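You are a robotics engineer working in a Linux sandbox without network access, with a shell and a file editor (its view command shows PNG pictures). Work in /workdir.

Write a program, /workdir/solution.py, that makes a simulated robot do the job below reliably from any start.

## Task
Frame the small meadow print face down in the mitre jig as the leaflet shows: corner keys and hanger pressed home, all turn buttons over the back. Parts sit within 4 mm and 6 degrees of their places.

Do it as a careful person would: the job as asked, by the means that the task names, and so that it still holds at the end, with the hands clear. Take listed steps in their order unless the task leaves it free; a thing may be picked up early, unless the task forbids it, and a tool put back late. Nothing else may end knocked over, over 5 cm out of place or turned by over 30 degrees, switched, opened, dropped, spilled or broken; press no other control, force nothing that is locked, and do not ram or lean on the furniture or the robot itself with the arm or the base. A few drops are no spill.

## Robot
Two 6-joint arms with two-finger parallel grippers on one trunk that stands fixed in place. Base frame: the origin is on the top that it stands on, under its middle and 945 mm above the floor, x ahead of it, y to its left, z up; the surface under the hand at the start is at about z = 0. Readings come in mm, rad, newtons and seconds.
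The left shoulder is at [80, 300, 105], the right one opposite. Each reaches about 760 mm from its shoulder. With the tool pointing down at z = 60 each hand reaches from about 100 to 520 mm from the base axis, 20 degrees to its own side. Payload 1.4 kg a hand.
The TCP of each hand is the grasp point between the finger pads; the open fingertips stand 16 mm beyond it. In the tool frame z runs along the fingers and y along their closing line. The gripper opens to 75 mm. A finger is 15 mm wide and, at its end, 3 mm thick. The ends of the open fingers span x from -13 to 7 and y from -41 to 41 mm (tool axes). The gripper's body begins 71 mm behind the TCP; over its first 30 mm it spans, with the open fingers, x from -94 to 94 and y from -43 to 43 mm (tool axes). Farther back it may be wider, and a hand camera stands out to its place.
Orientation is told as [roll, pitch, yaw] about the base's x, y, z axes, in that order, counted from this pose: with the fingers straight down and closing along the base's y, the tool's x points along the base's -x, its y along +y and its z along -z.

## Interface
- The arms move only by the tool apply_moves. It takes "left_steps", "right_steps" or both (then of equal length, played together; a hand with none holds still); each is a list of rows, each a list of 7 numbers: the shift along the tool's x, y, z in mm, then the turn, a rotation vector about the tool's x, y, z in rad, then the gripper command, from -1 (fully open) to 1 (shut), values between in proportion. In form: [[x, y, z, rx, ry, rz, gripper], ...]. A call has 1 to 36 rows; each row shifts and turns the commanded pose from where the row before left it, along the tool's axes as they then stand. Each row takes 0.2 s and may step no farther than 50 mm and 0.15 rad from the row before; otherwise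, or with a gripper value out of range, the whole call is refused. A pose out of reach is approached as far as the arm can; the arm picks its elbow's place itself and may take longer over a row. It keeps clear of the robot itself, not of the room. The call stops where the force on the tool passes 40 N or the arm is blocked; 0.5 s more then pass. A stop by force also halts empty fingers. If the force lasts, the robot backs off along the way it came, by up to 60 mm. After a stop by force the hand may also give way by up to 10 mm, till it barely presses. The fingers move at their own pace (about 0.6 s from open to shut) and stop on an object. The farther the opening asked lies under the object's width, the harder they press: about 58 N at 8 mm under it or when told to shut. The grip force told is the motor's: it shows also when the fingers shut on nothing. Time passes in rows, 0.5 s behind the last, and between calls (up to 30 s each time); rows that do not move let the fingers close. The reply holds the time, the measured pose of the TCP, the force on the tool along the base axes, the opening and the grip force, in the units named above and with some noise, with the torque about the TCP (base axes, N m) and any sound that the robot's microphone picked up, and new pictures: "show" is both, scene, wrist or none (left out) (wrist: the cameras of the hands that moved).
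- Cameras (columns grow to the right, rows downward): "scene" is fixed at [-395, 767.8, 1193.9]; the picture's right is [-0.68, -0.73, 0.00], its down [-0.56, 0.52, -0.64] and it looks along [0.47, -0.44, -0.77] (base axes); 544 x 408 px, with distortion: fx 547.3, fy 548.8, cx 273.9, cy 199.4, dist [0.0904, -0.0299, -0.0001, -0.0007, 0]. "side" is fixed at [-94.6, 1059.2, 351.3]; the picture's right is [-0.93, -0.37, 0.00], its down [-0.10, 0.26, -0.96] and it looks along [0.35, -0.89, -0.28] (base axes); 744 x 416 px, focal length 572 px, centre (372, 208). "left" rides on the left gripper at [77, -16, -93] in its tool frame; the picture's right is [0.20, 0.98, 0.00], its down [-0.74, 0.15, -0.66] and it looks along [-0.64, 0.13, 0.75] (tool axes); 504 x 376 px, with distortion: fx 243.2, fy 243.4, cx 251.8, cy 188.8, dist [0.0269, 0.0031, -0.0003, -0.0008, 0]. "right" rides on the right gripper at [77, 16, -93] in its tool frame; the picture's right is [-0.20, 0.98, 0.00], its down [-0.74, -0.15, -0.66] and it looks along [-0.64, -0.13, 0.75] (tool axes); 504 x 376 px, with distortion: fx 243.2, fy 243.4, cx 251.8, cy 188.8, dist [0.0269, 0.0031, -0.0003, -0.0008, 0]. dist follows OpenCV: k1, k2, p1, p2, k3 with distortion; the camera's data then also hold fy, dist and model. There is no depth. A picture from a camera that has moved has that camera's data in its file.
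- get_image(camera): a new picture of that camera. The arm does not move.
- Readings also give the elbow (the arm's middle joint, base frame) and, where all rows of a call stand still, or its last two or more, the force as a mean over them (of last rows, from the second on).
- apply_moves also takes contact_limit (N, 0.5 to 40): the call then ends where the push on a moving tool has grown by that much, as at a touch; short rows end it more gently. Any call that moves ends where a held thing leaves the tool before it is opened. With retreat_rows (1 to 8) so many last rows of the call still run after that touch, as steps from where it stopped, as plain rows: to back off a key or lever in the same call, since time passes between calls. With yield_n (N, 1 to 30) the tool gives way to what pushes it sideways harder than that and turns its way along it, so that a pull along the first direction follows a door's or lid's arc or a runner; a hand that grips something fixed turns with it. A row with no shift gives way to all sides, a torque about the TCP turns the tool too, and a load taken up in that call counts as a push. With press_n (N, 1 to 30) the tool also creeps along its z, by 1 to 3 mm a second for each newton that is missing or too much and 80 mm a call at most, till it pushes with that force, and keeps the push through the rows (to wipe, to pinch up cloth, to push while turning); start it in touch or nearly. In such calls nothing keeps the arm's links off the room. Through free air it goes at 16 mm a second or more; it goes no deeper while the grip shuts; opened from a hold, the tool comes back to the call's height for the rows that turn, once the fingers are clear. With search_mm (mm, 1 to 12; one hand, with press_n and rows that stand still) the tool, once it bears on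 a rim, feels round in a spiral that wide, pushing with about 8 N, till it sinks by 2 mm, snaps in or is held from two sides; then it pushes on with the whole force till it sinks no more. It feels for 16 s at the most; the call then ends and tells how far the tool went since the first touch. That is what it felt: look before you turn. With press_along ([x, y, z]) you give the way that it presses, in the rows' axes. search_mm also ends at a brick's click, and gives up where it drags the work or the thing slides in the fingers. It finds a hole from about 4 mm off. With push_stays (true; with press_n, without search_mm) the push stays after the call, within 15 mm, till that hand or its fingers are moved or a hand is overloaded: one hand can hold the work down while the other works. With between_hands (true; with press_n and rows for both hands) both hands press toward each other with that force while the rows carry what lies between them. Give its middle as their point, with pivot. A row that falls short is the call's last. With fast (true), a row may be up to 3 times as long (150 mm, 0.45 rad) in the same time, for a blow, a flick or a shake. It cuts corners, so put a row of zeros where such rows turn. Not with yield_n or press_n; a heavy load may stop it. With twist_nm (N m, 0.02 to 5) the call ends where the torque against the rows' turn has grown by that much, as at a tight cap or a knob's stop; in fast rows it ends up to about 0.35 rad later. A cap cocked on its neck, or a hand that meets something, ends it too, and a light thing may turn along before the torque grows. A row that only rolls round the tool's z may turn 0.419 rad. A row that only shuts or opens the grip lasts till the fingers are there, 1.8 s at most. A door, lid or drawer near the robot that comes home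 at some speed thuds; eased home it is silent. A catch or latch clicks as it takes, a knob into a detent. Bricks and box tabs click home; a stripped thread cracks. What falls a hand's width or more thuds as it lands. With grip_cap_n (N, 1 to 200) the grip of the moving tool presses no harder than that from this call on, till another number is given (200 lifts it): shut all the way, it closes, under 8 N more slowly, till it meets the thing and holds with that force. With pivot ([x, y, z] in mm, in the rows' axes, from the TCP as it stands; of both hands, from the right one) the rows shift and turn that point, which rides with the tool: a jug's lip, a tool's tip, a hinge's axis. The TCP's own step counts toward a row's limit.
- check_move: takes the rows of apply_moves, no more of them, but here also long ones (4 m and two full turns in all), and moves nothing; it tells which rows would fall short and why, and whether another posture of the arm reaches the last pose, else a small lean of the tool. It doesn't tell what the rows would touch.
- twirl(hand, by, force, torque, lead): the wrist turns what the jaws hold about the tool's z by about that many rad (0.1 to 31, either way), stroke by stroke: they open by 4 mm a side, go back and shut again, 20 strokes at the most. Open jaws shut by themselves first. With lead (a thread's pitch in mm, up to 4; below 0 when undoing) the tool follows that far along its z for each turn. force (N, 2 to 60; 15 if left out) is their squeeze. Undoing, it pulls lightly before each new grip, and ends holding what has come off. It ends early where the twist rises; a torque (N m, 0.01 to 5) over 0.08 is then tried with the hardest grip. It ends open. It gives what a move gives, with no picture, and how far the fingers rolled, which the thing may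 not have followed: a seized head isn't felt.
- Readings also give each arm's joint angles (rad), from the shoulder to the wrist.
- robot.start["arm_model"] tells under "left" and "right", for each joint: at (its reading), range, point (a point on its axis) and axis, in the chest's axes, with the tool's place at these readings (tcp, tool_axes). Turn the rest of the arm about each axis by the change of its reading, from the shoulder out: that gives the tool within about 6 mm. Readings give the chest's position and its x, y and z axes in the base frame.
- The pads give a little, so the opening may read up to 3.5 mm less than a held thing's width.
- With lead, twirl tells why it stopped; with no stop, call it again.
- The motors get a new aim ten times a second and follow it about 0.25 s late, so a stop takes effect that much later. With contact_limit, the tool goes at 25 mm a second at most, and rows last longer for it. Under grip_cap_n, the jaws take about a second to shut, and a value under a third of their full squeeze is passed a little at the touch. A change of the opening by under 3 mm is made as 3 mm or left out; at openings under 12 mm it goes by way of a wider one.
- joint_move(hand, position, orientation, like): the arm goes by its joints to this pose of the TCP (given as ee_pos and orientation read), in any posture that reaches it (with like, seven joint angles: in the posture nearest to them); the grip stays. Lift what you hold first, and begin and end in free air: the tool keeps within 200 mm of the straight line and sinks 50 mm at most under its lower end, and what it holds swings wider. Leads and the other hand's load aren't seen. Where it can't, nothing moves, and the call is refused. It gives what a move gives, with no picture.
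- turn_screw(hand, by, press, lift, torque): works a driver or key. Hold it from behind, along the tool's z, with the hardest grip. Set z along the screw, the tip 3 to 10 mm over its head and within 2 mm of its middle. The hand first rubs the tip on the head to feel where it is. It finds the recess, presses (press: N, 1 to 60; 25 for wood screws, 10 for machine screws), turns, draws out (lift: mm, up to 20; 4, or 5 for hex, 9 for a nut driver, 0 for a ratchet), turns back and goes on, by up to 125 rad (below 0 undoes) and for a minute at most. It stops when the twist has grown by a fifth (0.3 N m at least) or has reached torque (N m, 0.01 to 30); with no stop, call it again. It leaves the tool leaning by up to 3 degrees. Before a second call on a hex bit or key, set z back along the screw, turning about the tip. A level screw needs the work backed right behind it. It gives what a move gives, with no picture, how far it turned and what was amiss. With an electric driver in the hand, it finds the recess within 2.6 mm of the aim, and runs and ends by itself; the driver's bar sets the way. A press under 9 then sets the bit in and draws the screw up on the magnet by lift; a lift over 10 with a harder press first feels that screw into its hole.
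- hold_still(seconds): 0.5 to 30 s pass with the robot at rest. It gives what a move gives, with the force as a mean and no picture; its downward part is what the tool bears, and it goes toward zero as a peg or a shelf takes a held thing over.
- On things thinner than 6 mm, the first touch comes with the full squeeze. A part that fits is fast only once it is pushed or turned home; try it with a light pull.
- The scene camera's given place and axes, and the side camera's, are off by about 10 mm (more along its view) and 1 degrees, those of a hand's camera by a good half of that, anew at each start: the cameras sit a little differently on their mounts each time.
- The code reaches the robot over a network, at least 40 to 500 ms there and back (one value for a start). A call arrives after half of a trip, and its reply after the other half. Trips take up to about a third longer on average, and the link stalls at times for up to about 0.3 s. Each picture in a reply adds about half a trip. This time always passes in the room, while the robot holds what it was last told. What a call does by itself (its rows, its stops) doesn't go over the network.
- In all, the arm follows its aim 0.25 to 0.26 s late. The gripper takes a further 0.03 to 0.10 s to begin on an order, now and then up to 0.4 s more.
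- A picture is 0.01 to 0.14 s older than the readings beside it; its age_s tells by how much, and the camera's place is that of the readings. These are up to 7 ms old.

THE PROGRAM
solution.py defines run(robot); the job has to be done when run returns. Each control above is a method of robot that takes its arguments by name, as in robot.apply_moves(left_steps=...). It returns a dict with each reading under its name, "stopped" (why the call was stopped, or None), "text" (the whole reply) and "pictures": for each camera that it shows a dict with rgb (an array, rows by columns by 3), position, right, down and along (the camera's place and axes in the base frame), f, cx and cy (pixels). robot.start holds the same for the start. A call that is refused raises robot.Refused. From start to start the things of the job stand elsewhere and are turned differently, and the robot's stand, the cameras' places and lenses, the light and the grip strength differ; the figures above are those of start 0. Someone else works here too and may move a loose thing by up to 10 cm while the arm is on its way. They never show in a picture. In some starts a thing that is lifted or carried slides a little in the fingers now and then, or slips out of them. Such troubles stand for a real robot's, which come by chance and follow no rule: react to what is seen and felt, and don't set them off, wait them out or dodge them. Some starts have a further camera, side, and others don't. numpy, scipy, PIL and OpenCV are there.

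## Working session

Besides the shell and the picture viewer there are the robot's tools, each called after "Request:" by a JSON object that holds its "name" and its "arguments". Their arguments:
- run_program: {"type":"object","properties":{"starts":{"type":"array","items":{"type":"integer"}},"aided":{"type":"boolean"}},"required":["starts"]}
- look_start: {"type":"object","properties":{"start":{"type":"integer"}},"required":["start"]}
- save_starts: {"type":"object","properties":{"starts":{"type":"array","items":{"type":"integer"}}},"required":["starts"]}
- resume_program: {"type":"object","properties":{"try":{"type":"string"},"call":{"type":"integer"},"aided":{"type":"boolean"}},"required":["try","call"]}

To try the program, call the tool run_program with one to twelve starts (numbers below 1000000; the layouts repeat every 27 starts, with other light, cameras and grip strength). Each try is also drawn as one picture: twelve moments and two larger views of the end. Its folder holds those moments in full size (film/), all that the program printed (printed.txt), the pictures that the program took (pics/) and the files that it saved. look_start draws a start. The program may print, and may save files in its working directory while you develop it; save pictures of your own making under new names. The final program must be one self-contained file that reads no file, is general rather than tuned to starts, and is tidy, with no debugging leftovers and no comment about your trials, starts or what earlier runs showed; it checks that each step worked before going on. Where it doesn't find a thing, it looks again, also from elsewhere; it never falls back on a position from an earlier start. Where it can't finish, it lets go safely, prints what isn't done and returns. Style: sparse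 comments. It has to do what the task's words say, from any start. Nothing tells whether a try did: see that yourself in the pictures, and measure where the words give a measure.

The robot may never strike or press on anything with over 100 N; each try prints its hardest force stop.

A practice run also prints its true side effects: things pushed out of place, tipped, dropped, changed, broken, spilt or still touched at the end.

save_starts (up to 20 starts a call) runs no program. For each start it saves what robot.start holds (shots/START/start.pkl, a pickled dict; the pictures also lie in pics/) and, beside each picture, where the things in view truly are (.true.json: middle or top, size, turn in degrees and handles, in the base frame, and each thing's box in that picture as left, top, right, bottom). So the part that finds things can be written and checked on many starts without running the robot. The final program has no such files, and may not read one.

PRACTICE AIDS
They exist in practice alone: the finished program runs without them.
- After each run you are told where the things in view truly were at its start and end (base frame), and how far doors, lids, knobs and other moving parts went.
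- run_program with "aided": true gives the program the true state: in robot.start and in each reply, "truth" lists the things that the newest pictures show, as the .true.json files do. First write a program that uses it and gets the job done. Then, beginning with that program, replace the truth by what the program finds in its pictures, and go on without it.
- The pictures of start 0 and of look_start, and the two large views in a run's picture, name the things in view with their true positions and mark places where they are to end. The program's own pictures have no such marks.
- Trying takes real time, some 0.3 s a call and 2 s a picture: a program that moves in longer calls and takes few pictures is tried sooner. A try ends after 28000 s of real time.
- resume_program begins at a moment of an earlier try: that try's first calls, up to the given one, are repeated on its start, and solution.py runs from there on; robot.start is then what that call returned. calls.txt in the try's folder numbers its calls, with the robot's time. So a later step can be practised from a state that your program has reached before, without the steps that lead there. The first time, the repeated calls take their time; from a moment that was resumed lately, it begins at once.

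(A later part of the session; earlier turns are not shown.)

```bash
cd /workdir && cat src/f_job.py src/g_things.py src/i_frame.py
```

```text
# ---------------------------------------------------------------- the job

class Station:
    """The robot, the jig and what stands around them."""

    def __init__(self, robot):
        self.robot, self.reply, self.calibrated, self.snapped = robot, robot.start, False, False
        self.random = np.random.default_rng(0)
        self.left, self.right = Arm(self, 'left'), Arm(self, 'right')
        self.arms = self.left, self.right
        room = np.eye(4)
        self.obstacles = {'bench': box(room, -300, 900, -1200, 1200, -100, 0), 'wall': box(room, 640, 900, -1200, 1200, 0, 900),
                          'leaflet': box(room, 430, 640, -330, 380, 0, 150), 'unseen': box(room, 230, 640, -700, 700, 0, 135)}

    def call(self, name, **arguments):
        reply = getattr(self.robot, name)(**arguments)
        self.snapped |= 'snap' in (reply.get('heard') or '')
        if 'left_ee_pos' in reply:
            self.reply = reply
            for arm in self.arms:
                arm.update(reply)
        return reply

    def look(self, arm):
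        return arm.look()

    def spot_jig(self, pic):
        """The jig's fit in a picture, starting from its arrow on the blue plate."""
        best = None
        for blob in pic.blobs('yellow', 120):
            P = pic.on_level(blob, JIG_LEVEL + PLATE_TOP)
            middle = P.mean(0)
            around = pic.read('blue', middle + np.array(ring(circle(45), 0)))
            if (around > .5).sum() < 9:
                continue
            for yaw in range(0, 360, 20):
                T = flat(middle[0], middle[1], JIG_LEVEL, yaw)
                probes = app(T, ring([(22, 0), (3, 18), (3, -18), (-22, 0), (-12, 20), (-12, -20), (22, 17), (22, -17)], PLATE_TOP))
                if np.nansum((pic.read('yellow', probes) - .5) * np.repeat([1, -1], 4)) > 2.4:
                    fit = Fit([pic], JIG, T, [20, 20, 25, 6, 6, 10], (25, 16, 10, 6, 3, 2))
                    best = fit if best is None or fit.count > best.count else best
        return best if best and best.share > .6 and best.count > 150 else None

    def find_jig(self):
        for arm in self.arms:
            arm.lift(50)
        for arm in self.arms:
            arm.park()
        for y, arm in itertools.product((60, -60, 180), self.arms):
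            fit = self.spot_jig(arm.view((300, y * arm.side, 0), 360, -60 * arm.side, 15))
            if fit:
                return flat(*fit.T[:2, 3], JIG_LEVEL, yaw_of(fit.T))
        raise Failed('the jig was not found')

    def set_jig(self, J):
        self.jig = J
        self.obstacles['jig'] = box(J, -108, 108, -135, 135, -JIG_LEVEL, 0)
        self.obstacles['plate'] = box(J, -58, 58, -84, 84, 0, PLATE_TOP)
        for a, b in itertools.product((1, -1), repeat=2):
            self.obstacles[f'side block {a} {b}'] = box(J, a * 90, a * 104, b * 70, b * 129, 0, 10)
            self.obstacles[f'end block {a} {b}'] = box(J, a * 45, a * 104, b * 115, b * 129, 0, 10)
        self.set_leaflet(J @ shift(125, 0, -JIG_LEVEL), 260)

    def set_leaflet(self, T, half):
        self.obstacles['leaflet'] = box(T @ turn(y=30), -5, 200, -half, half, 0, 310)

    def find_leaflet(self, pics):
        starts = [self.jig @ shift(138, y, -JIG_LEVEL) for y in (0, 28, -28, 56, -56)]
        fit = best_fit(pics, LEAFLET.among(starts[0], [(JIG, self.jig)]), starts, [10, 20, 0, 0, 0, 3], (25, 16, 10, 6, 3, 2), .6)
        say('leaflet', fit.share, tw(inv(self.jig) @ fit.T))
        if fit.share > .42:
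            self.set_leaflet(fit.T, 212)

    def calibration_poses(self, arm, count):
        """Well spread views of the jig."""
        poses = []
        for _ in range(3000):
            heading, tilt, roll, distance = self.random.uniform((-115, -15, -25, 185), (115, 50, 25, 260))
            T = arm.viewpoint(self.jig[:3, 3], distance, arm.heading_to(self.jig[:3, 3]) + heading, tilt, roll)
            if margin(arm.joints(T)) > .1 and arm.room(T) > 25:
                poses.append(T)
            if len(poses) == 150:
                break
        Q = np.array([arm.joints(T) for T in poses]) * [3, 2, 2, 1.5, 1.5, 1]
        chosen = [int(norm(Q - Q.mean(0), axis=1).argmin())]
        while len(chosen) < count:
            chosen.append(int(norm(Q[:, None] - Q[chosen], axis=2).min(1).argmax()))
        return [poses[i] for i in sorted(chosen, key=lambda i: Q[i, 5])]

    def calibrate(self):
        """Learns where each camera sits and how each arm's readings err, from views of the jig."""
        rough = self.find_jig()
        self.set_jig(rough)
        self.obstacles['unseen'] = box(rough, -70, 340, -800, -165, -JIG_LEVEL, 123)
        self.obstacles['low'] = box(np.eye(4), 0, 640, -700, 750, 0, 30)
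        views, pics, x = [], [], np.zeros(63)
        for arm in self.arms:
            arm.other.park()
            shots = []
            for i, T in enumerate(self.calibration_poses(arm, 9)):
                arm.gap = (OPEN, 45)[i % 2]
                arm.travel(T)
                shots.append((arm.look(), arm.q, arm.way))
            arm.mount, share = fit_mount([s[0] for s in shots], arm.side)
            for pic, q, way in shots:
                pic = Picture(pic.data, arm.mount, pic.opening, arm.cal.pose(q, way) @ arm.mount)
                fit = self.spot_jig(pic)
                if fit:
                    views.append((arm.side, q, way, arm.mount @ inv(pic.T) @ fit.T))
                    pics.append(pic)
            if share < .5 or sum(v[0] == arm.side for v in views) < 5:
                raise Failed(f'the {arm.name} camera could not be calibrated')
            for _ in range(2):
                x, cals, J = fit_calibration(views, rough, x)
            self.left.cal, self.right.cal = cals[1], cals[-1]
            self.set_jig(J)
            arm.gap = OPEN
            arm.park()
        for pic, (*_, seen) in zip(pics, views):
            pic.T = self.jig @ inv(seen) @ pic.mount
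        self.find_leaflet(pics)
        self.calibrated = True


# ---------------------------------------------------------------- finding the loose parts

class Kind:
    """A sort of part: its looks, its extent, and its grasps; the rough ones only get it out of a tight spot."""

    def __init__(self, name, shape, extent, balls, width, grasps, rough=(), turns=(0,)):
        self.name, self.shape, self.extent, self.balls, self.width, self.turns = name, shape, extent, balls, width, turns
        self.grasps, self.exact = [*grasps, *rough], len(grasps)


class Thing:
    def __init__(self, kind, T, score=0.):
        self.kind, self.T, self.score, self.placed = kind, T, score, False

    def box(self):
        return box(self.T, *self.kind.extent)

    def distance(self, p):
        return box_gaps(np.array([[*p, 0]]), [self.box()])[0]


def grasp(x, y, z, heading, pitch):
    """Tool pose on a part, with the fingers' lowest corner at height z."""
    return downward((x, y, z + 5.7 * abs(np.sin(rad(pitch)))), heading, pitch) @ shift(z=-TIP)


def rough_grasps(z):
    return [(2 + abs(pitch) / 15 + 3 * (heading % 90 > 0), grasp(0, 0, z, heading, pitch))
            for heading in range(0, 360, 18) for pitch in (0, 18, 35, 50, -20)]


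def moulding_kind(name):
    half = LENGTHS[name] / 2
    balls = np.vstack([beads([(14 - half, 0, 11), (half - 14, 0, 11)], 15, 14), beads([(3 - half, -12, 11), (half - 3, -12, 11)], 5, 60)])
    grasps = [(abs(x) / 20 + (pitch / 14) ** 2, grasp(x, -3, 10.5, heading, pitch))
              for x in (0, 22, -22, 40, -40) for heading in (0, 180) for pitch in (0, 12, 25, 40, -10)]
    return Kind(name, MOULDINGS[name], (-half, half, -15, 15, 0, DEPTH), balls, 24., grasps)


def edge_grasp(name, x, y, direction):
    """Tool pose that pinches a sheet at this point of its edge, the fingers pointing this way in its plane."""
    return flat(x, y, THICKNESS[name] / 2, direction) @ pose(R=np.array([[0., 0, 1], [-1, 0, 0], [0, -1, 0]])) @ shift(z=BITE - TIP)


def sheet_kind(name):
    w, h = SHEET
    outline = ring(rect(-w, w, -h, h, 6), 1)
    balls = np.vstack([beads(outline + outline[:1], 8, 20), beads([(0, -45, 1), (0, 45, 1)], 8, 50)])
    grasps = [(abs(y + 35) / 40 + pitch / 15 + max(0, 2 * pitch + .6 * y - 35) / 3, edge_grasp(name, w, y, 180 + pitch))
              for y in (-76, -62, -35, -22) for pitch in (0, 12, 22, 30, 38, 44, 50)]
    return Kind(name, SHEETS[name], (-w, w, -h, h, 0, THICKNESS[name]), balls, THICKNESS[name], grasps)


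BITE = 17.
SMALL = 'key', 'hanger'
KINDS = {name: moulding_kind(name) for name in LENGTHS} | {name: sheet_kind(name) for name in THICKNESS}
KINDS['key'] = Kind('key', KEY, (-10, 10, -6, 6, 0, 16), beads([(-5, 0, 7), (5, 0, 7)], 7, 10), 20.,
                    [(abs(pitch) / 10, grasp(0, 0, 8, heading, pitch)) for heading in (90, -90) for pitch in (0, 10, 22, 35, -10)],
                    rough_grasps(6), (0, 180))
KINDS['hanger'] = Kind('hanger', HANGER, (-9, 28, -9, 9, 0, 9), beads([(0, 0, 7), (20, 0, 7)], 8, 10), 18.,
                       [((pitch / 12) ** 2 + abs(wrap(heading, 180)) / 30, grasp(0, 0, 1, heading, pitch))
                        for heading in (0, 180, 15, -15, 165, -165) for pitch in (0, 10, 20, 30, -10)], rough_grasps(3))


def lying(T, level):
    return flat(T[0, 3], T[1, 3], level, yaw_of(T))


def spot_mouldings(pics, jig, cell=2.5):
    """Mouldings in these pictures: a match of their footprints in a view from above, then of their outlines."""
    X, Y = np.meshgrid(np.arange(-40, 660, cell), np.arange(-720, 880, cell), indexing='ij')
    on_jig = (abs(app(inv(jig), np.stack([X, Y, X * 0], -1))[..., :2]) < [108, 135]).all(-1)
    level, total, count = on_jig * (JIG_LEVEL + PLATE_TOP), np.zeros(X.shape), np.zeros(X.shape)
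    for pic in pics:
        seen = np.minimum(*[pic.read('solid', np.stack([X, Y, level + z], -1)) for z in (3, 18)])
        weight = ~np.isnan(seen) / (1 + (np.hypot(X - pic.T[0, 3], Y - pic.T[1, 3]) / 200) ** 4)
        total, count = total + weight * np.nan_to_num(seen - .5), count + weight
    top = (total / (count + .01)).astype(np.float32)
    u, v = np.meshgrid(*[np.arange(-56, 57) * cell] * 2, indexing='ij')
    guesses = []
    for name, length in LENGTHS.items():
        scores = []
        for yaw in rad(np.arange(0, 180, 4)):
            along, across = abs(u * np.cos(yaw) + v * np.sin(yaw)) - length / 2, abs(v * np.cos(yaw) - u * np.sin(yaw))
            parts = (along < -20) & (across < 9), (along < -20) & (across > 18) & (across < 26), (along > 0) & (along < 18) & (across < 12)
            kernel = sum(w * part / part.sum() for w, part in zip((1.2, -.5, -.3), parts))
            scores.append(cv2.filter2D(top, -1, kernel.astype(np.float32), borderType=cv2.BORDER_CONSTANT))
        best, yaws = np.max(scores, 0), np.argmax(scores, 0) * 4.
        for i, j in np.argwhere((best > .42) & (best == cv2.dilate(best, np.ones((9, 9))))):
            guesses.append((best[i, j], KINDS[name], flat(X[i, j], Y[i, j], level[i, j], yaws[i, j])))
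    found = []
    for _, kind, T in sorted(guesses, key=lambda g: -g[0])[:24]:
        if any(thing.distance(T[:3, 3]) < 3 for thing in found):
            continue
        others = [(thing.kind.shape, thing.T) for thing in found]
        near = sorted((pic for pic in pics if pic.pixels(app(T, [(x, 0, 10) for x in (-80, -40, 0, 40, 80)]))[1].sum() > 1),
                      key=lambda pic: norm(pic.T[:3, 3] - T[:3, 3]))[:3]
        slack = [6, 4, 6] if T[2, 3] else [1, .5, .5]
        fit = max((Fit(near, kind.shape.among(S, others), S, [10, 5, *slack, 4], (10, 6, 4, 2))
                   for S in (T @ shift(y=3), T @ turn(z=180) @ shift(y=3))), key=lambda fit: fit.share)
        fit = best_fit(near, kind.shape.among(fit.T, others), [fit.T @ shift(x) for x in (0, 6, -6)], [5, 2, *slack, 1], good=.7)
        beyond = app(fit.T, [[(a * (kind.extent[1] + 6), -6, z) for z in (2, 11, 20)] for a in (1, -1)])
        if fit.share > .5 and fit.count > 60 and np.any([pic.read('solid', beyond) < .2 for pic in pics], (0, 2)).all():
            found.append(Thing(kind, fit.T if T[2, 3] else lying(fit.T, 0), fit.share * fit.count ** .5))
    return found


def brass_patches(pic, ground):
    """Middles of the brass-coloured patches that are about as large as a key or a hanger."""
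    for blob in pic.blobs('brass', 25):
        level = ground(pic, blob.mean(0))
        if level is not None:
            middle = pic.on_level(blob.mean(0), level + 7)
            distance = norm(middle - pic.T[:3, 3])
            if distance < 560 and 80 < len(blob) * (distance / pic.f[0]) ** 2 / norm(pic.ray(blob.mean(0))) ** 3 < 1000:
                yield middle


def spot_small(pic, middle):
    """The key or hanger that makes this patch, by its silhouette; None if neither does."""
    level, r = middle[2] - 7, int(30 * pic.f[0] / app(inv(pic.T), middle)[2])
    uv = (pic.pixels(middle[None])[0].round() + np.stack(np.meshgrid(*[np.arange(-r, r + 1, 1 + r // 25)] * 2), -1)).reshape(-1, 2)
    uv = uv[(uv >= 0).all(1) & (uv < pic.size).all(1)]
    uv = uv[grab(pic.hidden, uv) < .5]
    D, brass = pic.ray(uv), grab(pic.maps['brass'], uv)
    guesses = []
    for kind in KINDS['key'], KINDS['hanger']:
        for yaw in range(0, 360 // len(kind.turns), 12):
            T = flat(middle[0], middle[1], level, yaw) @ shift(-np.mean(kind.extent[:2]) * .7)
            inside = kind.shape.seen_material(inv(pic.T) @ T, D) != 'none'
            guesses.append((np.minimum(inside, brass).sum() / (np.maximum(inside, brass).sum() + 1), kind, T))
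    fits = [(Fit([pic], kind.shape, T, [4, 4, .5, .5, .5, 12], (5, 3, 2, 2)), kind)
            for overlap, kind, T in sorted(guesses, key=lambda g: -g[0])[:5] if overlap > .5]
    if fits:
        fit, kind = max(fits, key=lambda f: f[0].share)
        if fit.share > .7 and fit.count > 14:
            return Thing(kind, lying(fit.T, level), fit.share * fit.count ** .5)


def rack_shape(names):
    shape = Shape().join(HOLDER)
    for name in set(names) - {'glazing'}:
        shape.join(SHEETS[name], in_rack(name))
    return shape


def spot_rack(pic, names):
    """Fit of the rack with these sheets in it, from the best match of its brown parts."""
    shape, best, guesses = rack_shape(names), None, []
    for blob in sorted(pic.blobs('solid', 350), key=len, reverse=True):
        guess = pic.on_level(blob.mean(0), 35)
        if 200 < guess[0] < 640 and all(norm(guess - other) > 110 for other in guesses):
            guesses.append(guess)
    for guess in guesses[:2]:
        middle, r = pic.pixels(np.array([[*guess[:2], 50.]]))[0][0], int(190 * pic.f[0] / norm(pic.T[:3, 3] - guess))
        uv = (middle + np.stack(np.meshgrid(*[np.arange(-r, r, max(3, r // 22))] * 2), -1)).reshape(-1, 2)
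        uv = uv[(uv >= 0).all(1) & (uv < pic.size).all(1)]
        uv = uv[grab(pic.hidden, uv) < .5] if len(uv) else uv
        if len(uv) < 200:
            continue
        D, brown = pic.ray(uv), grab(pic.maps['solid'], uv)

        def score(v):
            seen = shape.seen_material(inv(pic.T) @ flat(v[0], v[1], 0, v[2]), D)
            return np.where((seen == 'holder') | (seen == 'back'), brown - .45, -.2 * brown * (seen != 'none')).sum()

        starts = [np.array([guess[0] + x, guess[1] + y, yaw]) for x in (-50, 0, 50) for y in range(-90, 91, 18) for yaw in (-30, -15, 0, 15, 30)]
        for v in sorted(starts, key=score)[-3:]:
            for step in 16, 8, 8, 4, 4, 2:
                v = max((v + np.array(d) * [1.5, .7, .5] * step for d in itertools.product((0, -1, 1), repeat=3)), key=score)
            fit = Fit([pic], shape, flat(v[0], v[1], 0, v[2]), [6, 6, 2, .4, .4, 3], (9, 6, 4, 3, 2))
            best = fit if best is None or fit.count * fit.share > best.count * best.share else best
    return best if best and best.share > .55 and best.count > 150 else None


# ---------------------------------------------------------------- the frame

ENTERED = 1.8


class Joiner(Handler):
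    """Lays the mouldings and keys their corners."""

    def lay_moulding(self, arm, goal):
        thing = arm.load
        for offset, across in ((0, -6, 28), 1.5), ((0, -6, 15), None), ((0, -.6, 14), 1.), ((0, 0, 9), .6):
            self.bear(arm, goal @ pose(offset), across, height=2, angle=.6, tries=5)
        tool = goal @ inv(arm.hold)
        for radius, height in (3, 8), (6, 2), (10, 4), (10, 7):
            arm.wiggle(shift(z=-5) @ tool, radius, 3, shift(z=height) @ tool)
            if self.offset(arm, goal)[2] < .8:
                break
        self.let_go(arm, goal)
        self.stand_back(arm, thing)
        ends = [(x, 0, 0) for x in thing.kind.extent[:2]]
        return (abs(app(inv(goal) @ thing.T, ends) - ends) < [2, 1.6, 2.3]).all()

    def enter(self, arm, goal, height):
        """Lowers the load into a close fit that begins this high over the goal; gives the height at which it stays."""
        tool = goal @ inv(arm.hold)
        arm.dip(shift(z=height - 1) @ tool, arm.hold[:3, 3], 4.5, 2.5)
        arm.move(shift(z=-3) @ tool, 4)
        if self.offset(arm, goal)[2] > ENTERED:
            arm.wiggle(shift(z=-4) @ tool, 6, 5, shift(z=height) @ tool)
        return self.offset(arm, goal)[2]

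    def insert(self, arm, goal, height, hover, locate):
        """Sets the load into the fit that locate finds, trying beside it after a miss; gives its place."""
        self.snapped = False
        for along, across in [(0, 0), (1.3, 0), (-1.3, 0), (0, 0), (0, 1.3), (0, -1.3)] + circle(2.6, n=6):
            self.bear(arm, shift(z=height + hover) @ goal, 1.5, height=2, angle=1, tries=4)
            pic = self.check_hold(arm)
            goal, ray = locate(arm, pic, goal), (arm.T @ arm.hold)[:3, 3] - pic.T[:3, 3]
            aim = pose(app(turn(z=np.degrees(np.arctan2(ray[1], ray[0]))), (along, across, 0))) @ goal
            stay = self.enter(arm, aim, height)
            if self.snapped or stay < ENTERED:
                return aim
            if stay > height:  # an early touch: the load hangs farther along the camera's ray than it seemed
                arm.hold = inv(arm.T) @ pose(ray / ray[2] * (height - 1 - stay) * .8) @ arm.T @ arm.hold
            arm.lift(hover + 3)
        raise Failed(f'the {arm.load.kind.name} does not go in')

    def press_home(self, arm, top):
        """Pushes on a point with the shut fingertips till something snaps, unless the part stands too high to be in."""
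        tool = pose(top + [0, 0, 4], arm.T[:3, :3]) @ shift(z=-TIP)
        arm.move(shift(z=14) @ tool)
        arm.fingers(0)
        arm.move(tool)
        say('tips', tw(inv(tool) @ arm.T), arm.force)
        if arm.T[2, 3] - tool[2, 3] < 6:
            arm.settle(tool, 1, 2, 2, tries=5)
            arm.push(30)
        arm.move(shift(z=14) @ tool)

    def find_slot(self, arm, pic, goal):
        corner = goal @ shift(z=-16)
        slot = Fit([pic], KEY_SLOT.among(corner, [(KEY, arm.T @ arm.hold)]), corner, [1, 1, .2, 0, 0, .7], (4, 3, 2, 2))
        say('slot', slot.share, slot.count, tw(inv(corner) @ slot.T))
        return lying(slot.T, goal[2, 3]) if slot.share > .5 else goal

    def press_key(self, arm, goal):
        thing = arm.load
        home = shift(z=-8) @ self.insert(arm, self.find_slot(arm, arm.picture, goal), 6, 8, self.find_slot)
        top = app(home, (0, 0, 17))
        self.let_go(arm, home)
        for attempt in range(3):
            if not self.snapped:
                if attempt or arm.T[2, 2] > -np.cos(rad(15)):
                    arm.lift(20)
                    arm = self.point_at(top)[0]
                with suppress(Short):
                    self.press_home(arm, top)
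            if self.snapped:
                self.put(thing, home)
                arm.lift(20)
                return True
            self.stand_back(arm, thing)
            say('key', tw(inv(home) @ thing.T))
            x, y, z = app(inv(home), thing.T[:3, 3])
            if np.hypot(x, y) > 6 or z > 11:
                return False
            top = app(home, (x / 2, y / 2, 17))
        return z < 1.8

    def lay_mouldings(self):
        self.find_rack()
        self.fit_all([(name, self.jig @ slot) for name, slot in SIDES.values()], self.lay_moulding, self.jig[:3, 3] + [0, 330, 0])

    def set_keys(self):
        near = self.jig[:3, 3] + [-40, -300, 0]
        self.search({'key': 4, 'hanger': 1}, near)
        self.fit_all([('key', self.jig @ corner @ shift(z=16)) for corner in CORNERS], self.press_key, near)
```

```bash
cd /workdir && cat src/j_sheets.py src/k_finish.py src/z_dev.py dev/full.py build.sh
```

```text
# ---------------------------------------------------------------- the sheets

class Stacker(Joiner):
    """The right hand draws each sheet from the rack and passes it to the left, which lays it in like a lid."""

    def pinch(self, thing, G):
        """Grips a sheet in the rack with the hand upright, since a leaning sheet wedges in its slot."""
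        arm = self.right
        arm.gap = OPEN
        arm.travel(shift(z=50) @ thing.T @ G)
        starts = [thing.T @ shift(z=z) for z in (0, -4, 4)]
        fit = best_fit([self.look(arm)], self.scene(thing, thing.T), starts, [.5, .7, 2, .5, 1, .2], (8, 6, 4, 3, 2), .75)
        aside = (inv(thing.T @ G) @ fit.T @ G)[1, 3] * (fit.share > .55)
        say('racked', fit.share, fit.count, tw(inv(thing.T) @ fit.T), aside)
        goal = thing.T @ G @ shift(y=aside / 2)
        arm.gap = 28
        arm.move(shift(z=20) @ goal)
        arm.settle(shift(z=20) @ goal, 1.5, 3, 1.5, tries=4)
        arm.move(goal, 8)
        arm.settle(goal, 1, 1, .8, tries=5)
        if apart(arm.T, goal)[0] < 4:
            hold = inv(arm.T) @ thing.T
            arm.fingers(0)
            say('grip', arm.opening, tw(inv(goal) @ arm.T), arm.force)
            if self.pinches(arm, thing):
                return squared(hold, G)
        raise Lost(f'the {thing.kind.name} was missed')

    def draw(self, name):
        """Takes a sheet out of the rack."""
        arm, thing, failed = self.right, self.racked[name], Counter()
        for _ in range(5):
            self.find_rack()
            costs = {}
            for (_, i), cost in self.grips(thing, thing.T, [(arm, i) for i in range(thing.kind.exact)]).items():
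                spare = margin(arm.joints(shift(z=50) @ thing.T @ thing.kind.grasps[i][1]))
                if spare > .02:
                    costs[i] = cost + .15 / min(spare, .3) + 3 * failed[i]
            if not costs:
                raise Failed(f'the {name} is out of reach')
            i = min(costs, key=costs.get)
            say('draw', name, i, list(costs))
            try:
                arm.load, arm.hold = thing, self.pinch(thing, thing.kind.grasps[i][1])
                del self.racked[name], self.obstacles[thing]
                arm.move(shift(z=35) @ arm.T, 8)
                say('drawn', arm.force)
                return arm.move(self.clear_of_rack(thing) @ inv(arm.hold), 15)
            except Failed as trouble:
                if arm.load:
                    raise
                say('TROUBLE', trouble)
                failed[i] += 1
                arm.fingers(28)
                arm.lift(40)
        raise Failed(f'the {name} could not be taken')

    def clear_of_rack(self, thing):
        """The nearest pose in a drawn sheet's own plane at which it is clear of the others."""
        arm, rack = self.right, [box(self.rack, -89, 89, -95, 95, 0, 133)]
        middle = self.rack @ pose(app(inv(self.rack), thing.T[:3, 3]))
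        for back, up, pitch in sorted(itertools.product(range(0, 241, 40), (50, 100, 155, 185), (0, 12, 24, 36)), key=sum):
            T = middle @ shift(-back, 0, up) @ turn(y=-pitch) @ inv(middle) @ thing.T
            if box_gaps(moved(T, thing.kind.balls), rack).min() > 12 and \
                    min(map(margin, arm.line(T @ inv(arm.hold)))) > .02 and arm.room(T @ inv(arm.hold)) > 12:
                return T
        return shift(z=15) @ arm.T @ arm.hold

    def pinches(self, arm, thing):
        return .4 < arm.opening < thing.kind.width + 1.5

    def meetings(self, G):
        """Poses of the right hand's sheet at which the left can take it by the grasp G, the best first."""
        giver, taker, options = self.right, self.left, []
        for _ in range(600):
            x, y, z, yaw, pitch, roll = self.random.uniform((280, -150, 200, -80, 0, 25), (380, 100, 280, -20, 40, 60))
            S = flat(x, y, z, yaw) @ turn(roll, pitch) @ pose(R=in_rack('back')[:3, :3])
            qs = [arm.joints(T @ shift(z=back)) for arm, T in ((giver, S @ inv(giver.hold)), (taker, S @ G)) for back in (0, -50)]
            if min(map(margin, qs)) > .15:
                room = min(*(arm.clearance(q, 30, other=False) for arm, q in zip((giver, giver, taker, taker), qs)),
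                           ball_gap(giver.balls(qs[0], loaded=False), taker.balls(qs[2], 30)))
                options.append((min(room, 45) + 30 * min(min(map(margin, qs)), .35) - abs(y - self.jig[1, 3]) / 100, S))
        say('handover', sorted(round(o[0], 1) for o in options)[-3:])
        return [S for _, S in sorted(options, key=lambda option: -option[0])]

    def hand_over(self, G):
        giver, taker = self.right, self.left
        thing = giver.load
        for S in self.meetings(G)[:4]:
            try:
                giver.travel(S @ inv(giver.hold))
                goal = giver.T @ giver.hold @ G
                taker.gap = 30
                taker.travel(goal @ shift(z=-50))
                taker.move(goal, 10)
                taker.settle(goal, 1, 1, 1, tries=5)
                hold = inv(taker.T) @ giver.T @ giver.hold
                taker.fingers(0)
                say('taken', taker.opening, giver.opening, tw(inv(goal) @ taker.T), taker.force, giver.force)
                if self.pinches(taker, thing):
                    break
                G = G @ shift(z=8)
            except Slipped:
                raise
            except Failed as trouble:
                say('TROUBLE', trouble)
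            taker.fingers(30)
            if taker.clearance(taker.q) < 15:
                taker.move(taker.T @ shift(z=-50))
            taker.park()
        else:
            raise Failed(f'the {thing.kind.name} was not handed over')
        giver.fingers(30)
        giver.load, taker.load, taker.hold = None, thing, squared(hold, G)
        giver.move(giver.T @ shift(z=-45))

    def hinged(self, level, angle, gap=0., height=0.):
        """Pose of a sheet that leans with its right edge on this level, so far from the rebate's wall."""
        return self.jig @ shift(0, gap - 90.5, level + height) @ turn(x=angle) @ shift(y=SHEET[1])

    def measure_sheet(self, pic):
        """Learns from the right hand's picture how the sheet sits in the left hand; tells whether it was seen."""
        arm = self.left
        if not self.pinches(arm, arm.load):
            raise Slipped(f'the {arm.load.kind.name} slipped out')
        T = arm.T @ arm.hold
        starts = [T @ shift(x, y) for y in (0, -4, 4) for x in (0, -4, 4)]
        fit = best_fit([pic], self.scene(arm.load, T), starts, [3, 3, 1.5, .7, .7, 1], (8, 6, 4, 3, 2), .92)
        if fit.share < .85:
            pads = T @ shift(*app(inv(arm.hold), (0, 0, TIP - 6))[:2])
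            starts = [pads @ turn(z=a) @ shift(x, y) @ inv(pads) @ T for a in (0, -4, 4, -8, 8) for x in (0, -8, 8) for y in (0, -9, 9, 18)]
            slid = best_fit([pic], self.scene(arm.load, T), starts, [6, 6, 2, 1, 1, 4], (16, 11, 7, 5, 3, 2), .88)
            fit = slid if slid.share > fit.share + .06 else fit
        say('sheet', fit.share, fit.count, tw(inv(T) @ fit.T))
        if fit.share > .5:
            arm.hold = inv(arm.T) @ fit.T
        return fit.share > .5

    def lower_edge(self, level):
        """Sets the sheet's right edge down inside the rebate."""
        arm, corners = self.left, [(x, -SHEET[1], 0) for x in (-SHEET[0], SHEET[0])]
        arm.travel(self.hinged(DEPTH, 22, 8, 24) @ inv(arm.hold))
        self.measure_sheet(self.right.view(app(self.jig, (0, -50, 40)), 205, 95, 10))
        for _ in range(5):
            arm.move(self.hinged(DEPTH, 20, 6, 7) @ inv(arm.hold), 8)
            self.measure_sheet(self.look(self.right))
            for z, gap, height in (DEPTH + 3, 6, 2), (DEPTH - 3, 5.5, 1.2), ((DEPTH - 3 + level) / 2, 3.5, 2), (level, 3, 2):
                arm.settle(self.hinged(z, 20, gap) @ inv(arm.hold), .7, height, .7, app(arm.hold, np.mean(corners, 0)), 4)
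                say('settled', app(inv(self.jig) @ arm.T @ arm.hold, corners).ravel())
            seen = self.measure_sheet(self.look(self.right))
            x, y, z = app(inv(self.jig) @ arm.T @ arm.hold, corners).T
            say('edge', x, y, z, arm.force)
            if seen and abs(x.mean()) < 1.5 and z.max() < max(level + 2, DEPTH - 4) and (level > LIP or y.max() < -85.3):
                return y.mean() + 90.5
        raise Failed(f'the {arm.load.kind.name} does not enter the frame')

    def slide_off(self, level, distance):
        """Opens, slides the sheet this far to the wall, lowers it on the steepening lower finger and draws that away."""
        arm, gap = self.left, 30.
        G, rest = inv(arm.hold), shift(0, SHEET[1], arm.load.kind.width / 2 - gap / 2)
        bite = SHEET[1] - app(G, (0, 0, TIP))[1] + 2
        arm.fingers(gap)
        arm.load = None
        first, poses = (inv(self.jig) @ self.hinged(level, 20) @ rest)[2, 3], []
        for t in np.linspace(0, 1, 16)[1:]:
            z = first + ramp(t, .2, 1) * (DEPTH + 5 + bite * np.sin(rad(50)) - first)
            y = np.sqrt((2 * SHEET[1]) ** 2 - (z - level) ** 2) - 93.5 + (distance + 3) * ramp(t, .2, 0)
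            poses.append(self.jig @ shift(0, y, z) @ turn(x=20 + 30 * ramp(t, .2, 1)) @ inv(rest) @ G)
        arm.follow([arm.joints(T) for T in poses])
        say('ramp', bite, tw(inv(poses[-1]) @ arm.T), app(inv(self.jig) @ arm.T, [(0, 15, 16), (0, -15, 16)]).ravel())
        arm.move(shift(y=bite * .65 + 15) @ poses[-1], 4)
        arm.move(shift(0, 55, 50) @ poses[-1])

    def post(self, pic, others=()):
        """Fit of the post on the back, taken to lie flush in the frame."""
        starts = [self.jig @ shift(POST_AT + x, y, DEPTH) for x in (0, 5, -5) for y in (0, 5, -5)]
        fit = best_fit([pic], POST.among(starts[0], others), starts, [5, 5, 0, 0, 0, 0], (8, 5, 3, 2))
        say('post', fit.share, fit.count, tw(inv(starts[0]) @ fit.T))
        return fit.T if fit.share > .6 else None

    def lies_flat(self, name, pic):
        """A sheet that is in leaves the rebate's edges bare; the back, as brown as they, is judged by its post."""
        if name == 'back':
            T = self.post(pic)
            return T is not None and abs(app(inv(self.jig) @ T, (-POST_AT, 1.5, 0))[:2]).max() < 3
        edges = [(x, 90.5, 21) for x in range(-56, 57, 8)] + [(x, y, DEPTH) for x in (-66.2, 66.2) for y in range(-80, 81, 10)]
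        bare = pic.read('solid', app(self.jig, edges))
        say('bare', (bare < .15).sum(), (bare >= .15).sum(), np.sort(bare)[:6])
        return (bare < .15).sum() < 5 and (bare >= .15).sum() > 20

    def rub(self, name, radius):
        """Drags a sheet by its left end to the right and round, with the shut fingertips, so that it drops off the rim."""
        arm, tool = self.point_at(app(self.jig, (0, 76, DEPTH + THICKNESS[name])))
        arm.move(shift(z=-9) @ tool, 8)
        dragged = pose(-radius * self.jig[:3, 1] - 9 * UP) @ tool
        arm.move(dragged, 3)
        say('dragged', tw(inv(tool) @ arm.T), arm.force)
        arm.wiggle(shift(z=-2) @ blend(shift(z=-9) @ tool, dragged, .4), radius)
        say('rubbed', tw(inv(tool) @ arm.T), arm.force)
        arm.move(shift(z=40) @ tool)

    def seat(self, name):
        pic = self.look(self.right)
        for radius, heading in (10, 80), (14, 60), (20, 95):
            if self.lies_flat(name, pic):
                return
            self.rub(name, radius)
            pic = self.right.view(app(self.jig, (0, 0, DEPTH)), 220, heading, 10, 25)
        if not self.lies_flat(name, pic):
            raise Failed(f'the {name} does not lie flat in the frame')

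    def lay_sheet(self, name, level):
        self.draw(name)
        self.hand_over(edge_grasp(name, 24, SHEET[1], -82))
        checkpoint(self, 'handed ' + name)
        self.lay_in(name, level)

    def lay_in(self, name, level):
        thing = self.left.load
        self.slide_off(level, self.lower_edge(level))
        self.put(thing, self.jig @ shift(z=level))
        thing.placed = True
        self.seat(name)
        self.floor = level + THICKNESS[name]

    def lay_sheets(self):
        level = LIP
        for name, thickness in THICKNESS.items():
            if name in self.racked:
                self.lay_sheet(name, level)
            elif self.left.load and self.left.load.kind.name == name: self.lay_in(name, level)  # DEV
            level += thickness


# ---------------------------------------------------------------- buttons and hanger

class Framer(Stacker):
    """Closes the back and mounts the hanger."""

    def find_button(self, pic, pivot, expected):
        """A button's pivot and its angle from the moulding, or None if the picture does not show it."""
        starts = [pivot @ turn(z=a) for a in sorted(range(0, 111, 15), key=lambda a: abs(a - expected))]
        fit = best_fit([pic], BUTTON, starts, [1, 1, .3, 0, 0, 12], (5, 3, 2, 2))
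        say('button', fit.share, fit.count, tw(inv(pivot) @ fit.T))
        if fit.share > .6 and fit.count > 15:
            angle = yaw_of(inv(pivot) @ fit.T)
            return fit.T @ turn(z=-angle), angle

    def sweep(self, pivot, angle):
        """The arm and the grip on a button's tab that turn it farthest towards square, with the angle reached."""
        options, angles = [], np.linspace(angle, 90, 13)
        for arm, heading, pitch in itertools.product(self.arms, (0, 180), (0, 12, -12, 25)):
            G = grasp(14, 0, 4, heading, pitch)
            spare = np.minimum.accumulate([min(margin(arm.joints(shift(z=z) @ pivot @ turn(z=a) @ G)) for z in (0, 35)) for a in angles])
            n = (spare > .05).sum()
            if n > 3:
                options.append((n - abs(pitch) / 20 + min(spare[n - 1], .3), arm, G, angles[n - 1]))
        if not options:
            raise Failed('a turn button is out of reach')
        return max(options, key=lambda option: option[0])[1:]

    def swing(self, arm, pivot, G, angle, end):
        """Grips a button's tab and takes it round; gives the angle that it should have now."""
        tool = pivot @ turn(z=angle) @ G
        arm.gap = 16
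        with suppress(Short):
            arm.move(shift(z=13) @ tool)
            arm.settle(shift(z=13) @ tool, 1.5, 3, 1.5, tries=3)
            arm.move(tool, 5)
            arm.settle(tool, 1, 1, 1.5, tries=4)
            arm.fingers(0)
            say('tab', arm.name, arm.opening, angle, end, tw(inv(tool) @ arm.T), arm.force)
            if 1 < arm.opening < 5:
                arm.follow([arm.joints(pivot @ turn(z=a) @ G) for a in np.linspace(angle, end, int(abs(end - angle) / 5) + 2)], False)
                arm.settle(pivot @ turn(z=end) @ G, 2, 2, 1.2, tries=3)
                say('turned', arm.opening, tw(inv(pivot @ turn(z=end) @ G) @ arm.T), arm.force)
                angle = end
        arm.fingers(16)
        arm.move(shift(z=32) @ pivot @ turn(z=angle) @ G)
        return angle

    def turn_button(self, pivot, angle):
        for _ in range(7):
            arm, G, end = self.sweep(pivot, angle)
            arm.gap = OPEN
            arm.travel(shift(z=32) @ pivot @ turn(z=angle) @ G)
            found = self.find_button(self.look(arm), pivot, angle) or self.find_button(arm.view(pivot[:3, 3], 150), pivot, angle)
            if found:
                at, angle = found
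                if abs(angle - 90) < 4:
                    return
                distance, twisted = apart(arm.T, shift(z=32) @ pivot @ turn(z=angle) @ G)
                if distance < 12 and twisted < 9:
                    angle = self.swing(arm, at, G, angle, end)
        raise Failed('a turn button could not be turned')

    def turn_buttons(self, expected=0.):
        for side, (name, slot) in SIDES.items():
            for x in PIVOTS[name]:
                pivot = self.jig @ slot @ shift(x, 2, DEPTH)
                self.turn_button(pivot, expected)
                self.obstacles[f'{side} button {x}'] = box(pivot, -5, 5, -5, 22, 0, 14)

    def find_post(self, arm, pic, goal):
        T = self.post(pic, [(HANGER, arm.T @ arm.hold)])
        return goal if T is None else pose(T[:3, 3], goal[:3, :3])

    def press_hanger(self, arm, goal):
        thing = arm.load
        goal = self.insert(arm, self.find_post(arm, arm.picture, goal), 5.5, 24, self.find_post)
        arm.push(18)
        self.let_go(arm, goal)
        self.stand_back(arm, thing)
        say('hanger', self.snapped, tw(inv(goal) @ thing.T))
        askew = abs(yaw_of(inv(self.jig) @ thing.T))
        if not self.snapped and askew < 3 and apart(goal, thing.T)[0] < 6:
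            top = app(goal, (0, 0, 9))
            arm = self.point_at(top)[0]
            self.press_home(arm, top)
            self.stand_back(arm, thing)
            say('hanger', self.snapped, tw(inv(goal) @ thing.T))
        return self.snapped

    def mount_hanger(self):
        self.fit_all([('hanger', self.jig @ shift(POST_AT, 0, DEPTH))], self.press_hanger, self.jig[:3, 3] + [-40, -300, 0])
        if any(thing.placed and abs(yaw_of(inv(self.jig) @ thing.T)) > 6 for thing in self.named('hanger')):
            raise Failed('the hanger sits askew')
        self.turn_buttons(90.)

    def withdraw(self, arm):
        """Sets down whatever the hand still holds and takes the hand away."""
        if arm.load:
            drop = next(d for d in range(0, 700, 3) if arm.room(shift(z=-d) @ arm.T, skip=('low', 'unseen')) < 0)
            arm.move(shift(z=-drop) @ arm.T)
            arm.fingers(arm.load.kind.width + 20)
            arm.load = None
        if arm.clearance(arm.q, other=False) < 5:
            arm.move(arm.T @ shift(z=-45))
        arm.park()


def run(robot):
    job = Framer(robot)
    steps = {'finding the jig': job.calibrate, 'mouldings': job.lay_mouldings, 'corner keys': job.set_keys,
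             'sheets': job.lay_sheets, 'turn buttons': job.turn_buttons, 'hanger': job.mount_hanger}
    try:
        for name in list(steps):
            steps[name]()
            del steps[name]
        print('The print is framed.')
    except (Failed, robot.Refused) as trouble:
        print(f'Stopped, because {trouble}. Not done: {", ".join(steps)}.')
    for arm in job.arms:
        try:
            job.withdraw(arm)
        except (Failed, robot.Refused) as trouble:
            print(f'The {arm.name} hand could not be taken away: {trouble}.')
# ---------------------------------------------------------------- development harness
import pickle, glob, os, io, traceback, time as _time
np.set_printoptions(precision=2, suppress=True, linewidth=170)
_log = open('log.txt', 'w', buffering=1)
_S = dict(calls=0, pics=0, job=None)
def say(*a): print(f"[{_S['calls']} p{_S['pics']}]", *[round(x, 2) if isinstance(x, float) else x for x in a], file=_log)
def tw(T): return untwist(T) * [1, 1, 1, 57.3, 57.3, 57.3]
class _Proxy:
    def __init__(s, r): s.r = r; s.start = r.start; s.Refused = r.Refused
    def __getattr__(s, n):
        f = getattr(s.r, n)
        def g(**k):
            _S['calls'] += 1
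            try: r = f(**k)
            except s.Refused as e:
                say('REFUSED', n, e); raise
            odd = {a: b for a, b in r.items() if b and not any(w in a for w in ('ee_pos', 'orientation', 'force', 'torque', 'opening', 'joint', 'elbow', 'chest', 'text', 'time', 'pictures', 'truth'))}
            if odd: say('ODD', n, {a: b for a, b in k.items() if 'steps' not in a}, str(odd)[:400])
            return r
        return g
_look = Arm.look
def _logged_look(self):
    pic = _look(self); _S['pics'] += 1
    if _S['pics'] > _S.get('most', 999): raise RuntimeError('too many pictures')
    d = dict(pic.data); d['rgb'] = cv2.imencode('.png', d['rgb'])[1]
    with open('pics.pkl', 'ab') as f: pickle.dump((_S['pics'], self.side, d, pic.mount, pic.opening, pic.T, self.q, self.way), f)
    return pic
Arm.look = _logged_look
class _Keep:
    def __init__(s, data): s.data = data
class _P(pickle.Pickler):
    def persistent_id(s, o):
        if isinstance(o, _Proxy): return 'robot'
        if isinstance(o, type) and globals().get(o.__name__) is o and o.__module__ == _P.__module__: return o.__name__
        if isinstance(o, Kind): return ('kind', o.name)
def checkpoint(job, name):
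    job.call('hold_still', seconds=.5)
    for a in job.arms: a.picture = _Keep(a.picture.data)
    with open(f"ck_{job.reply['time']:.1f}.pkl", 'wb') as f: _P(f).dump((job, _S['calls']))
    say('CHECKPOINT', name, 't', job.reply['time'])
def restore(robot):
    def load(p):
        u = pickle.Unpickler(open(p, 'rb')); u.persistent_load = lambda k: robot if k == 'robot' else KINDS[k[1]] if isinstance(k, tuple) else globals().get(k)
        return u.load()
    if 'FROM' in globals():
        job, n = load('/workdir/runs/' + FROM); job.call('hold_still', seconds=.5)
        for a in job.arms: a.aim, a.aim_known = a.read, False
        return job
    for p in sorted(glob.glob("/workdir/runs/*/ck_*.pkl"))[::-1]:
        if abs(float(p.split('ck_')[1][:-4]) - robot.start['time']) > 2.5: continue
        job, n = load(p)
        if 'left_ee_pos' not in robot.start or norm(np.array(job.reply['left_ee_pos']) - robot.start['left_ee_pos']) + norm(np.array(job.reply['right_ee_pos']) - robot.start['right_ee_pos']) < 2:
            _S['calls'] = n; say('restored', p); return job
    raise RuntimeError('no checkpoint at %s' % robot.start['time'])
def dev_run(robot, cls, body):
    robot = _Proxy(robot); t = _time.time(); c = _time.process_time()
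    job = restore(robot) if robot.start['time'] > 0 else cls(robot)
    _S['job'] = job
    try: body(job)
    except Exception:
        say(traceback.format_exc()); print(traceback.format_exc().strip().split(chr(10))[-1][-100:])
    say('END real', _time.time() - t, 'cpu', _time.process_time() - c)
def body(job):
    _S['most'] = _S['pics'] + 260
    steps = ['calibrate', 'lay_mouldings', 'set_keys', 'lay_sheets', 'turn_buttons', 'mount_hanger']
    job.done = getattr(job, 'done', [])
    try:
        for name in steps:
            if name in job.done: continue
            getattr(job, name)(); job.done.append(name); checkpoint(job, name)
        print('DONE')
    finally:
        say('leaving'); say(traceback.format_exc())
        for arm in job.arms: job.withdraw(arm)
def run(robot): dev_run(robot, Framer, body)
#!/bin/bash
# build.sh [experiment]
cd /workdir
if [ -n "$1" ]; then cat src/[a-y]_*.py src/z_dev.py "$1" > solution.py; else cat src/[a-y]_*.py > solution.py; fi
python -m py_compile solution.py && wc -l solution.py
```

```bash
cd /workdir && cut -c1-190 runs/038_start78/log.txt | grep -v anchor | head -70; ls runs/038_start78 runs/038_start78/film; tail -n 30 runs/038_start78/printed.txt | cut -c1-200
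```

```text
[70 p20] leaflet 0.78 [126.69 -42.35 -12.     0.     0.    -4.95]
[71 p20] CHECKPOINT calibrate t 138.0
[74 p21] rack 0.94 394 [ 384.56 -484.46    0.02] -16.81
[86 p25] plan short [341.96 254.41   0.  ] 11.25 left 0 [299.74 -46.56  17.1 ] 44.87 False
[89 p26] refit 0.84 157 [ 1.03  0.85 -0.23  0.07  0.17  0.02]
[92 p26] grip 23.1 [ 0.55 -0.31 -0.33 -0.01  0.02  0.03]
[93 p26] ODD apply_moves {} {'stopped': 'stopped in row 6 (left hand): the held thing left the tool; the commanded pose is now the measured one', 'stopped in row 6 (left hand)': 'the held th
[93 p26] TROUBLE something slipped out of the left hand
[148 p42] plan short [437.36 442.15   0.  ] 12.47 left 1 [299.66 -84.56  17.1 ] -60.13 False
[151 p43] refit 0.77 143 [ 2.17  0.68 -0.35  0.08 -0.04  0.05]
[157 p43] grip 23.1 [ 0.63 -0.33 -0.6  -0.    0.04  0.1 ]
[162 p44] hold 0.75 100 [-0.72 -0.09  0.72  0.05 -0.38  0.13]
[165 p44] offset [-0.32  0.04 -1.31  0.04  0.25 -0.07] [ 1.5 -2.3 -0.4]
[166 p44] offset [ 0.24 -0.18  1.69 -0.01 -0.16  0.12] [ 3.3 -6.   1.3]
[168 p44] plan short [299.62 -84.86  17.1 ] 2.0 right 0 [ 299.44 -184.06   12.  ] -0.13 True
[172 p45] refit 0.99 261 [-2.37 -0.58 -0.38  0.24  0.19 -0.07]
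[180 p45] grip 23.1 [-0.68  0.53  1.11 -0.02  0.84 -0.79]
[184 p46] hold 0.94 137 [-1.48 -0.15 -0.28 -0.06 -0.18 -0.36]
[185 p46] offset [ 0.6   0.49  0.97  0.11 -0.3   0.25] [2.5 2.9 0. ]
[186 p46] offset [ 0.45  0.1  -0.15 -0.17  0.26  0.01] [ 0.4 -0.5  2. ]
[187 p46] offset [ 0.34 -0.87 -1.24 -0.16  0.22 -0.05] [ 0.3 -0.3  1. ]
[192 p46] offset [ 0.41 -0.23  0.1   0.03 -0.01 -0.08] [-1.2 -0.2  0.7]
[193 p46] offset [-0.16 -0.65 -0.45  0.04 -0.02 -0.15] [1.7 0.1 1.5]
[201 p48] refit 0.88 335 [-0.64 -0.34 -0.19  0.08 -0.02 -0.09]
[201 p48] plan long [267.09 130.59   0.  ] 5.91 left 16 [373.66 -84.73  12.  ] 89.87 True
[204 p49] refit 0.95 281 [-1.88  0.22 -0.36 -0.13 -0.28  0.11]
[212 p49] grip 23.1 [-0.05  0.56  1.77 -0.02  0.01  0.44]
[217 p50] hold 0.76 136 [-2.82 -0.13 -1.51 -0.03  0.43 -0.01]
[223 p50] offset [-0.07 -1.35 -0.67 -0.13  0.21 -0.07] [ 4.9 -5.1 -0.4]
[224 p50] offset [ 1.88  1.03 -1.3   0.29 -0.38  0.  ] [ 5.3 -5.1  0.7]
[226 p50] offset [-0.41  0.09  0.73  0.    0.05 -0.07] [-1.9  2.3 -3.3]
[232 p50] offset [ 0.17  0.18 -1.64  0.14 -0.21  0.03] [-1.3  1.3 -2.6]
[233 p50] offset [-1.75 -1.8   3.11 -0.46  0.42 -0.04] [ 1.1 -2.2  0.3]
[234 p50] offset [-3.32 -2.13  0.02 -0.3   0.49  0.05] [ 3.9 -5.   2.1]
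[242 p52] refit 0.92 306 [-1.33  0.79  0.55  1.05 -0.18  0.11]
[242 p52] plan long [364.86 361.78   0.  ] 2.62 left 0 [225.66 -84.4   12.  ] -90.13 True
[245 p53] refit 0.91 223 [ 0.2   0.53 -0.06  0.04  0.1   0.14]
[253 p53] grip 23.1 [-1.32 -0.09 -3.48 -0.1  -0.65 -0.31]
[257 p54] hold 0.92 169 [-1.22  0.03  0.4   0.05 -0.26 -0.25]
[258 p54] offset [-0.79  0.55 -0.99 -0.14  0.21 -0.13] [ 0.6  1.5 -0.9]
[259 p54] offset [-0.16  0.82 -0.31 -0.02  0.09 -0.13] [ 1.6 -5.7  0.8]
[265 p54] offset [ 0.51 -0.62 -0.1   0.01  0.01 -0.18] [ 1.6 -2.4 -0.5]
[267 p54] offset [-0.18 -0.12 -0.35  0.04 -0.05 -0.06] [ 1.4 -2.4 -1. ]
[268 p54] offset [ 1.91  0.97 -0.    0.27 -0.48 -0.01] [ 2.1 -6.2  1.7]
[276 p56] refit 0.77 319 [ 0.43 -0.01  0.13 -0.38  0.22  0.36]
[276 p56] TROUBLE no way [('short', array([ 417.53, -411.65,    0.  ]))]
[325 p72] TROUBLE no way [('short', array([ 415.16, -411.31,    0.  ]))]
[401 p95] plan short [343.1  206.49   0.  ] 2.0 left 5 [299.88  14.94  12.  ] 179.87 True
[404 p96] refit 0.27 66 [ 1.36  0.55 -0.37 -0.04 -0.06  0.83]
[404 p96] TROUBLE the short is gone
[445 p109] plan short [342.04 212.59   0.  ] 11.98 left 0 [299.74 -46.56  17.1 ] -105.13 False
[448 p110] refit 0.22 43 [-2.71 -0.67  0.23  0.05 -0.16  0.52]
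[448 p110] TROUBLE the short is gone
[538 p138] leaving
[538 p138] Traceback (most recent call last):
  File "solution.py", line 2177, in body
    getattr(job, name)(); job.done.append(name); checkpoint(job, name)
    ~~~~~~~~~~~~~~~~~~^^
  File "solution.py", line 1743, in lay_mouldings
    self.fit_all([(name, self.jig @ slot) for name, slot in SIDES.values()], self.lay_moulding, self.jig[:3, 3] + [0, 330, 0])
    ~~~~~~~~~~~~^^^^^^^^^^^^^^^^^^^^^^^^^^^^^^^^^^^^^^^^^^^^^^^^^^^^^^^^^^^^^^^^^^^^^^^^^^^^^^^^^^^^^^^^^^^^^^^^^^^^^^^^^^^^^^
  File "solution.py", line 1612, in fit_all
    self.search(wanted, near, spread)
    ~~~~~~~~~~~^^^^^^^^^^^^^^^^^^^^^^
  File "solution.py", line 1357, in search
    raise Failed('not found: ' + ', '.join(name for name, n in wanted.items() if len(self.named(name)) < n))
<run_path>.Failed: not found: short

[540 p138] Traceback (most recent call last):
  File "solution.py", line 2166, in dev_run
runs/038_start78:
calls.txt
ck_138.0.pkl
film
film.png
log.txt
pics
pics.pkl
printed.txt
solution.py

runs/038_start78/film:
00_0s.png
01_39s.png
02_98s.png
03_152s.png
04_243s.png
05_385s.png
06_487s.png
07_676s.png
08_954s.png
09_1200s.png
10_1424s.png
11_1590s.png
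<run_path>.Failed: not found: short
```

```bash
cd /workdir && cut -c1-230 runs/038_start65/log.txt | grep -v anchor | tail -n 75 | head -52
```

```text
  File "solution.py", line 2121, in g
    try: r = f(**k)
             ~^^^^^
           ~~~~~~~~~~~~^^
Refused: it found no way there; nothing moved

[430 p70] Traceback (most recent call last):
  File "solution.py", line 1624, in fit_all
    if self.pick(arm, thing, i):
       ~~~~~~~~~^^^^^^^^^^^^^^^
  File "solution.py", line 1478, in pick
    arm.lift(65)
    ~~~~~~~~^^^^
  File "solution.py", line 805, in lift
    return self.follow(self.line(first, step) + self.line(self.above(self.T, height), step, first))
           ~~~~~~~~~~~^^^^^^^^^^^^^^^^^^^^^^^^^^^^^^^^^^^^^^^^^^^^^^^^^^^^^^^^^^^^^^^^^^^^^^^^^^^^^
  File "solution.py", line 728, in follow
    self.send(aims + aims[-1:])
    ~~~~~~~~~^^^^^^^^^^^^^^^^^^
  File "solution.py", line 711, in send
    raise Short(f"the {self.name} arm was stopped: {reply['stopped'] or 'out of reach'}")
<run_path>.Short: the right arm was stopped: out of reach

During handling of the above exception, another exception occurred:

Traceback (most recent call last):
  File "solution.py", line 2166, in dev_run
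    try: body(job)
         ~~~~^^^^^
  File "solution.py", line 2177, in body
    getattr(job, name)(); job.done.append(name); checkpoint(job, name)
    ~~~~~~~~~~~~~~~~~~^^
  File "solution.py", line 1748, in set_keys
    self.fit_all([('key', self.jig @ corner @ shift(z=16)) for corner in CORNERS], self.press_key, near)
    ~~~~~~~~~~~~^^^^^^^^^^^^^^^^^^^^^^^^^^^^^^^^^^^^^^^^^^^^^^^^^^^^^^^^^^^^^^^^^^^^^^^^^^^^^^^^^^^^^^^^
  File "solution.py", line 1642, in fit_all
    near, spread = self.recover(arm, thing, trouble), 90.
                   ~~~~~~~~~~~~^^^^^^^^^^^^^^^^^^^^^
  File "solution.py", line 1591, in recover
    self.put_aside(arm)
    ~~~~~~~~~~~~~~^^^^^
  File "solution.py", line 1575, in put_aside
    self.carry(arm, T)
    ~~~~~~~~~~^^^^^^^^
  File "solution.py", line 1566, in carry
    arm.travel(arm.above(goal @ inv(arm.hold), 45))
    ~~~~~~~~~~^^^^^^^^^^^^^^^^^^^^^^^^^^^^^^^^^^^^^
  File "solution.py", line 889, in travel
```

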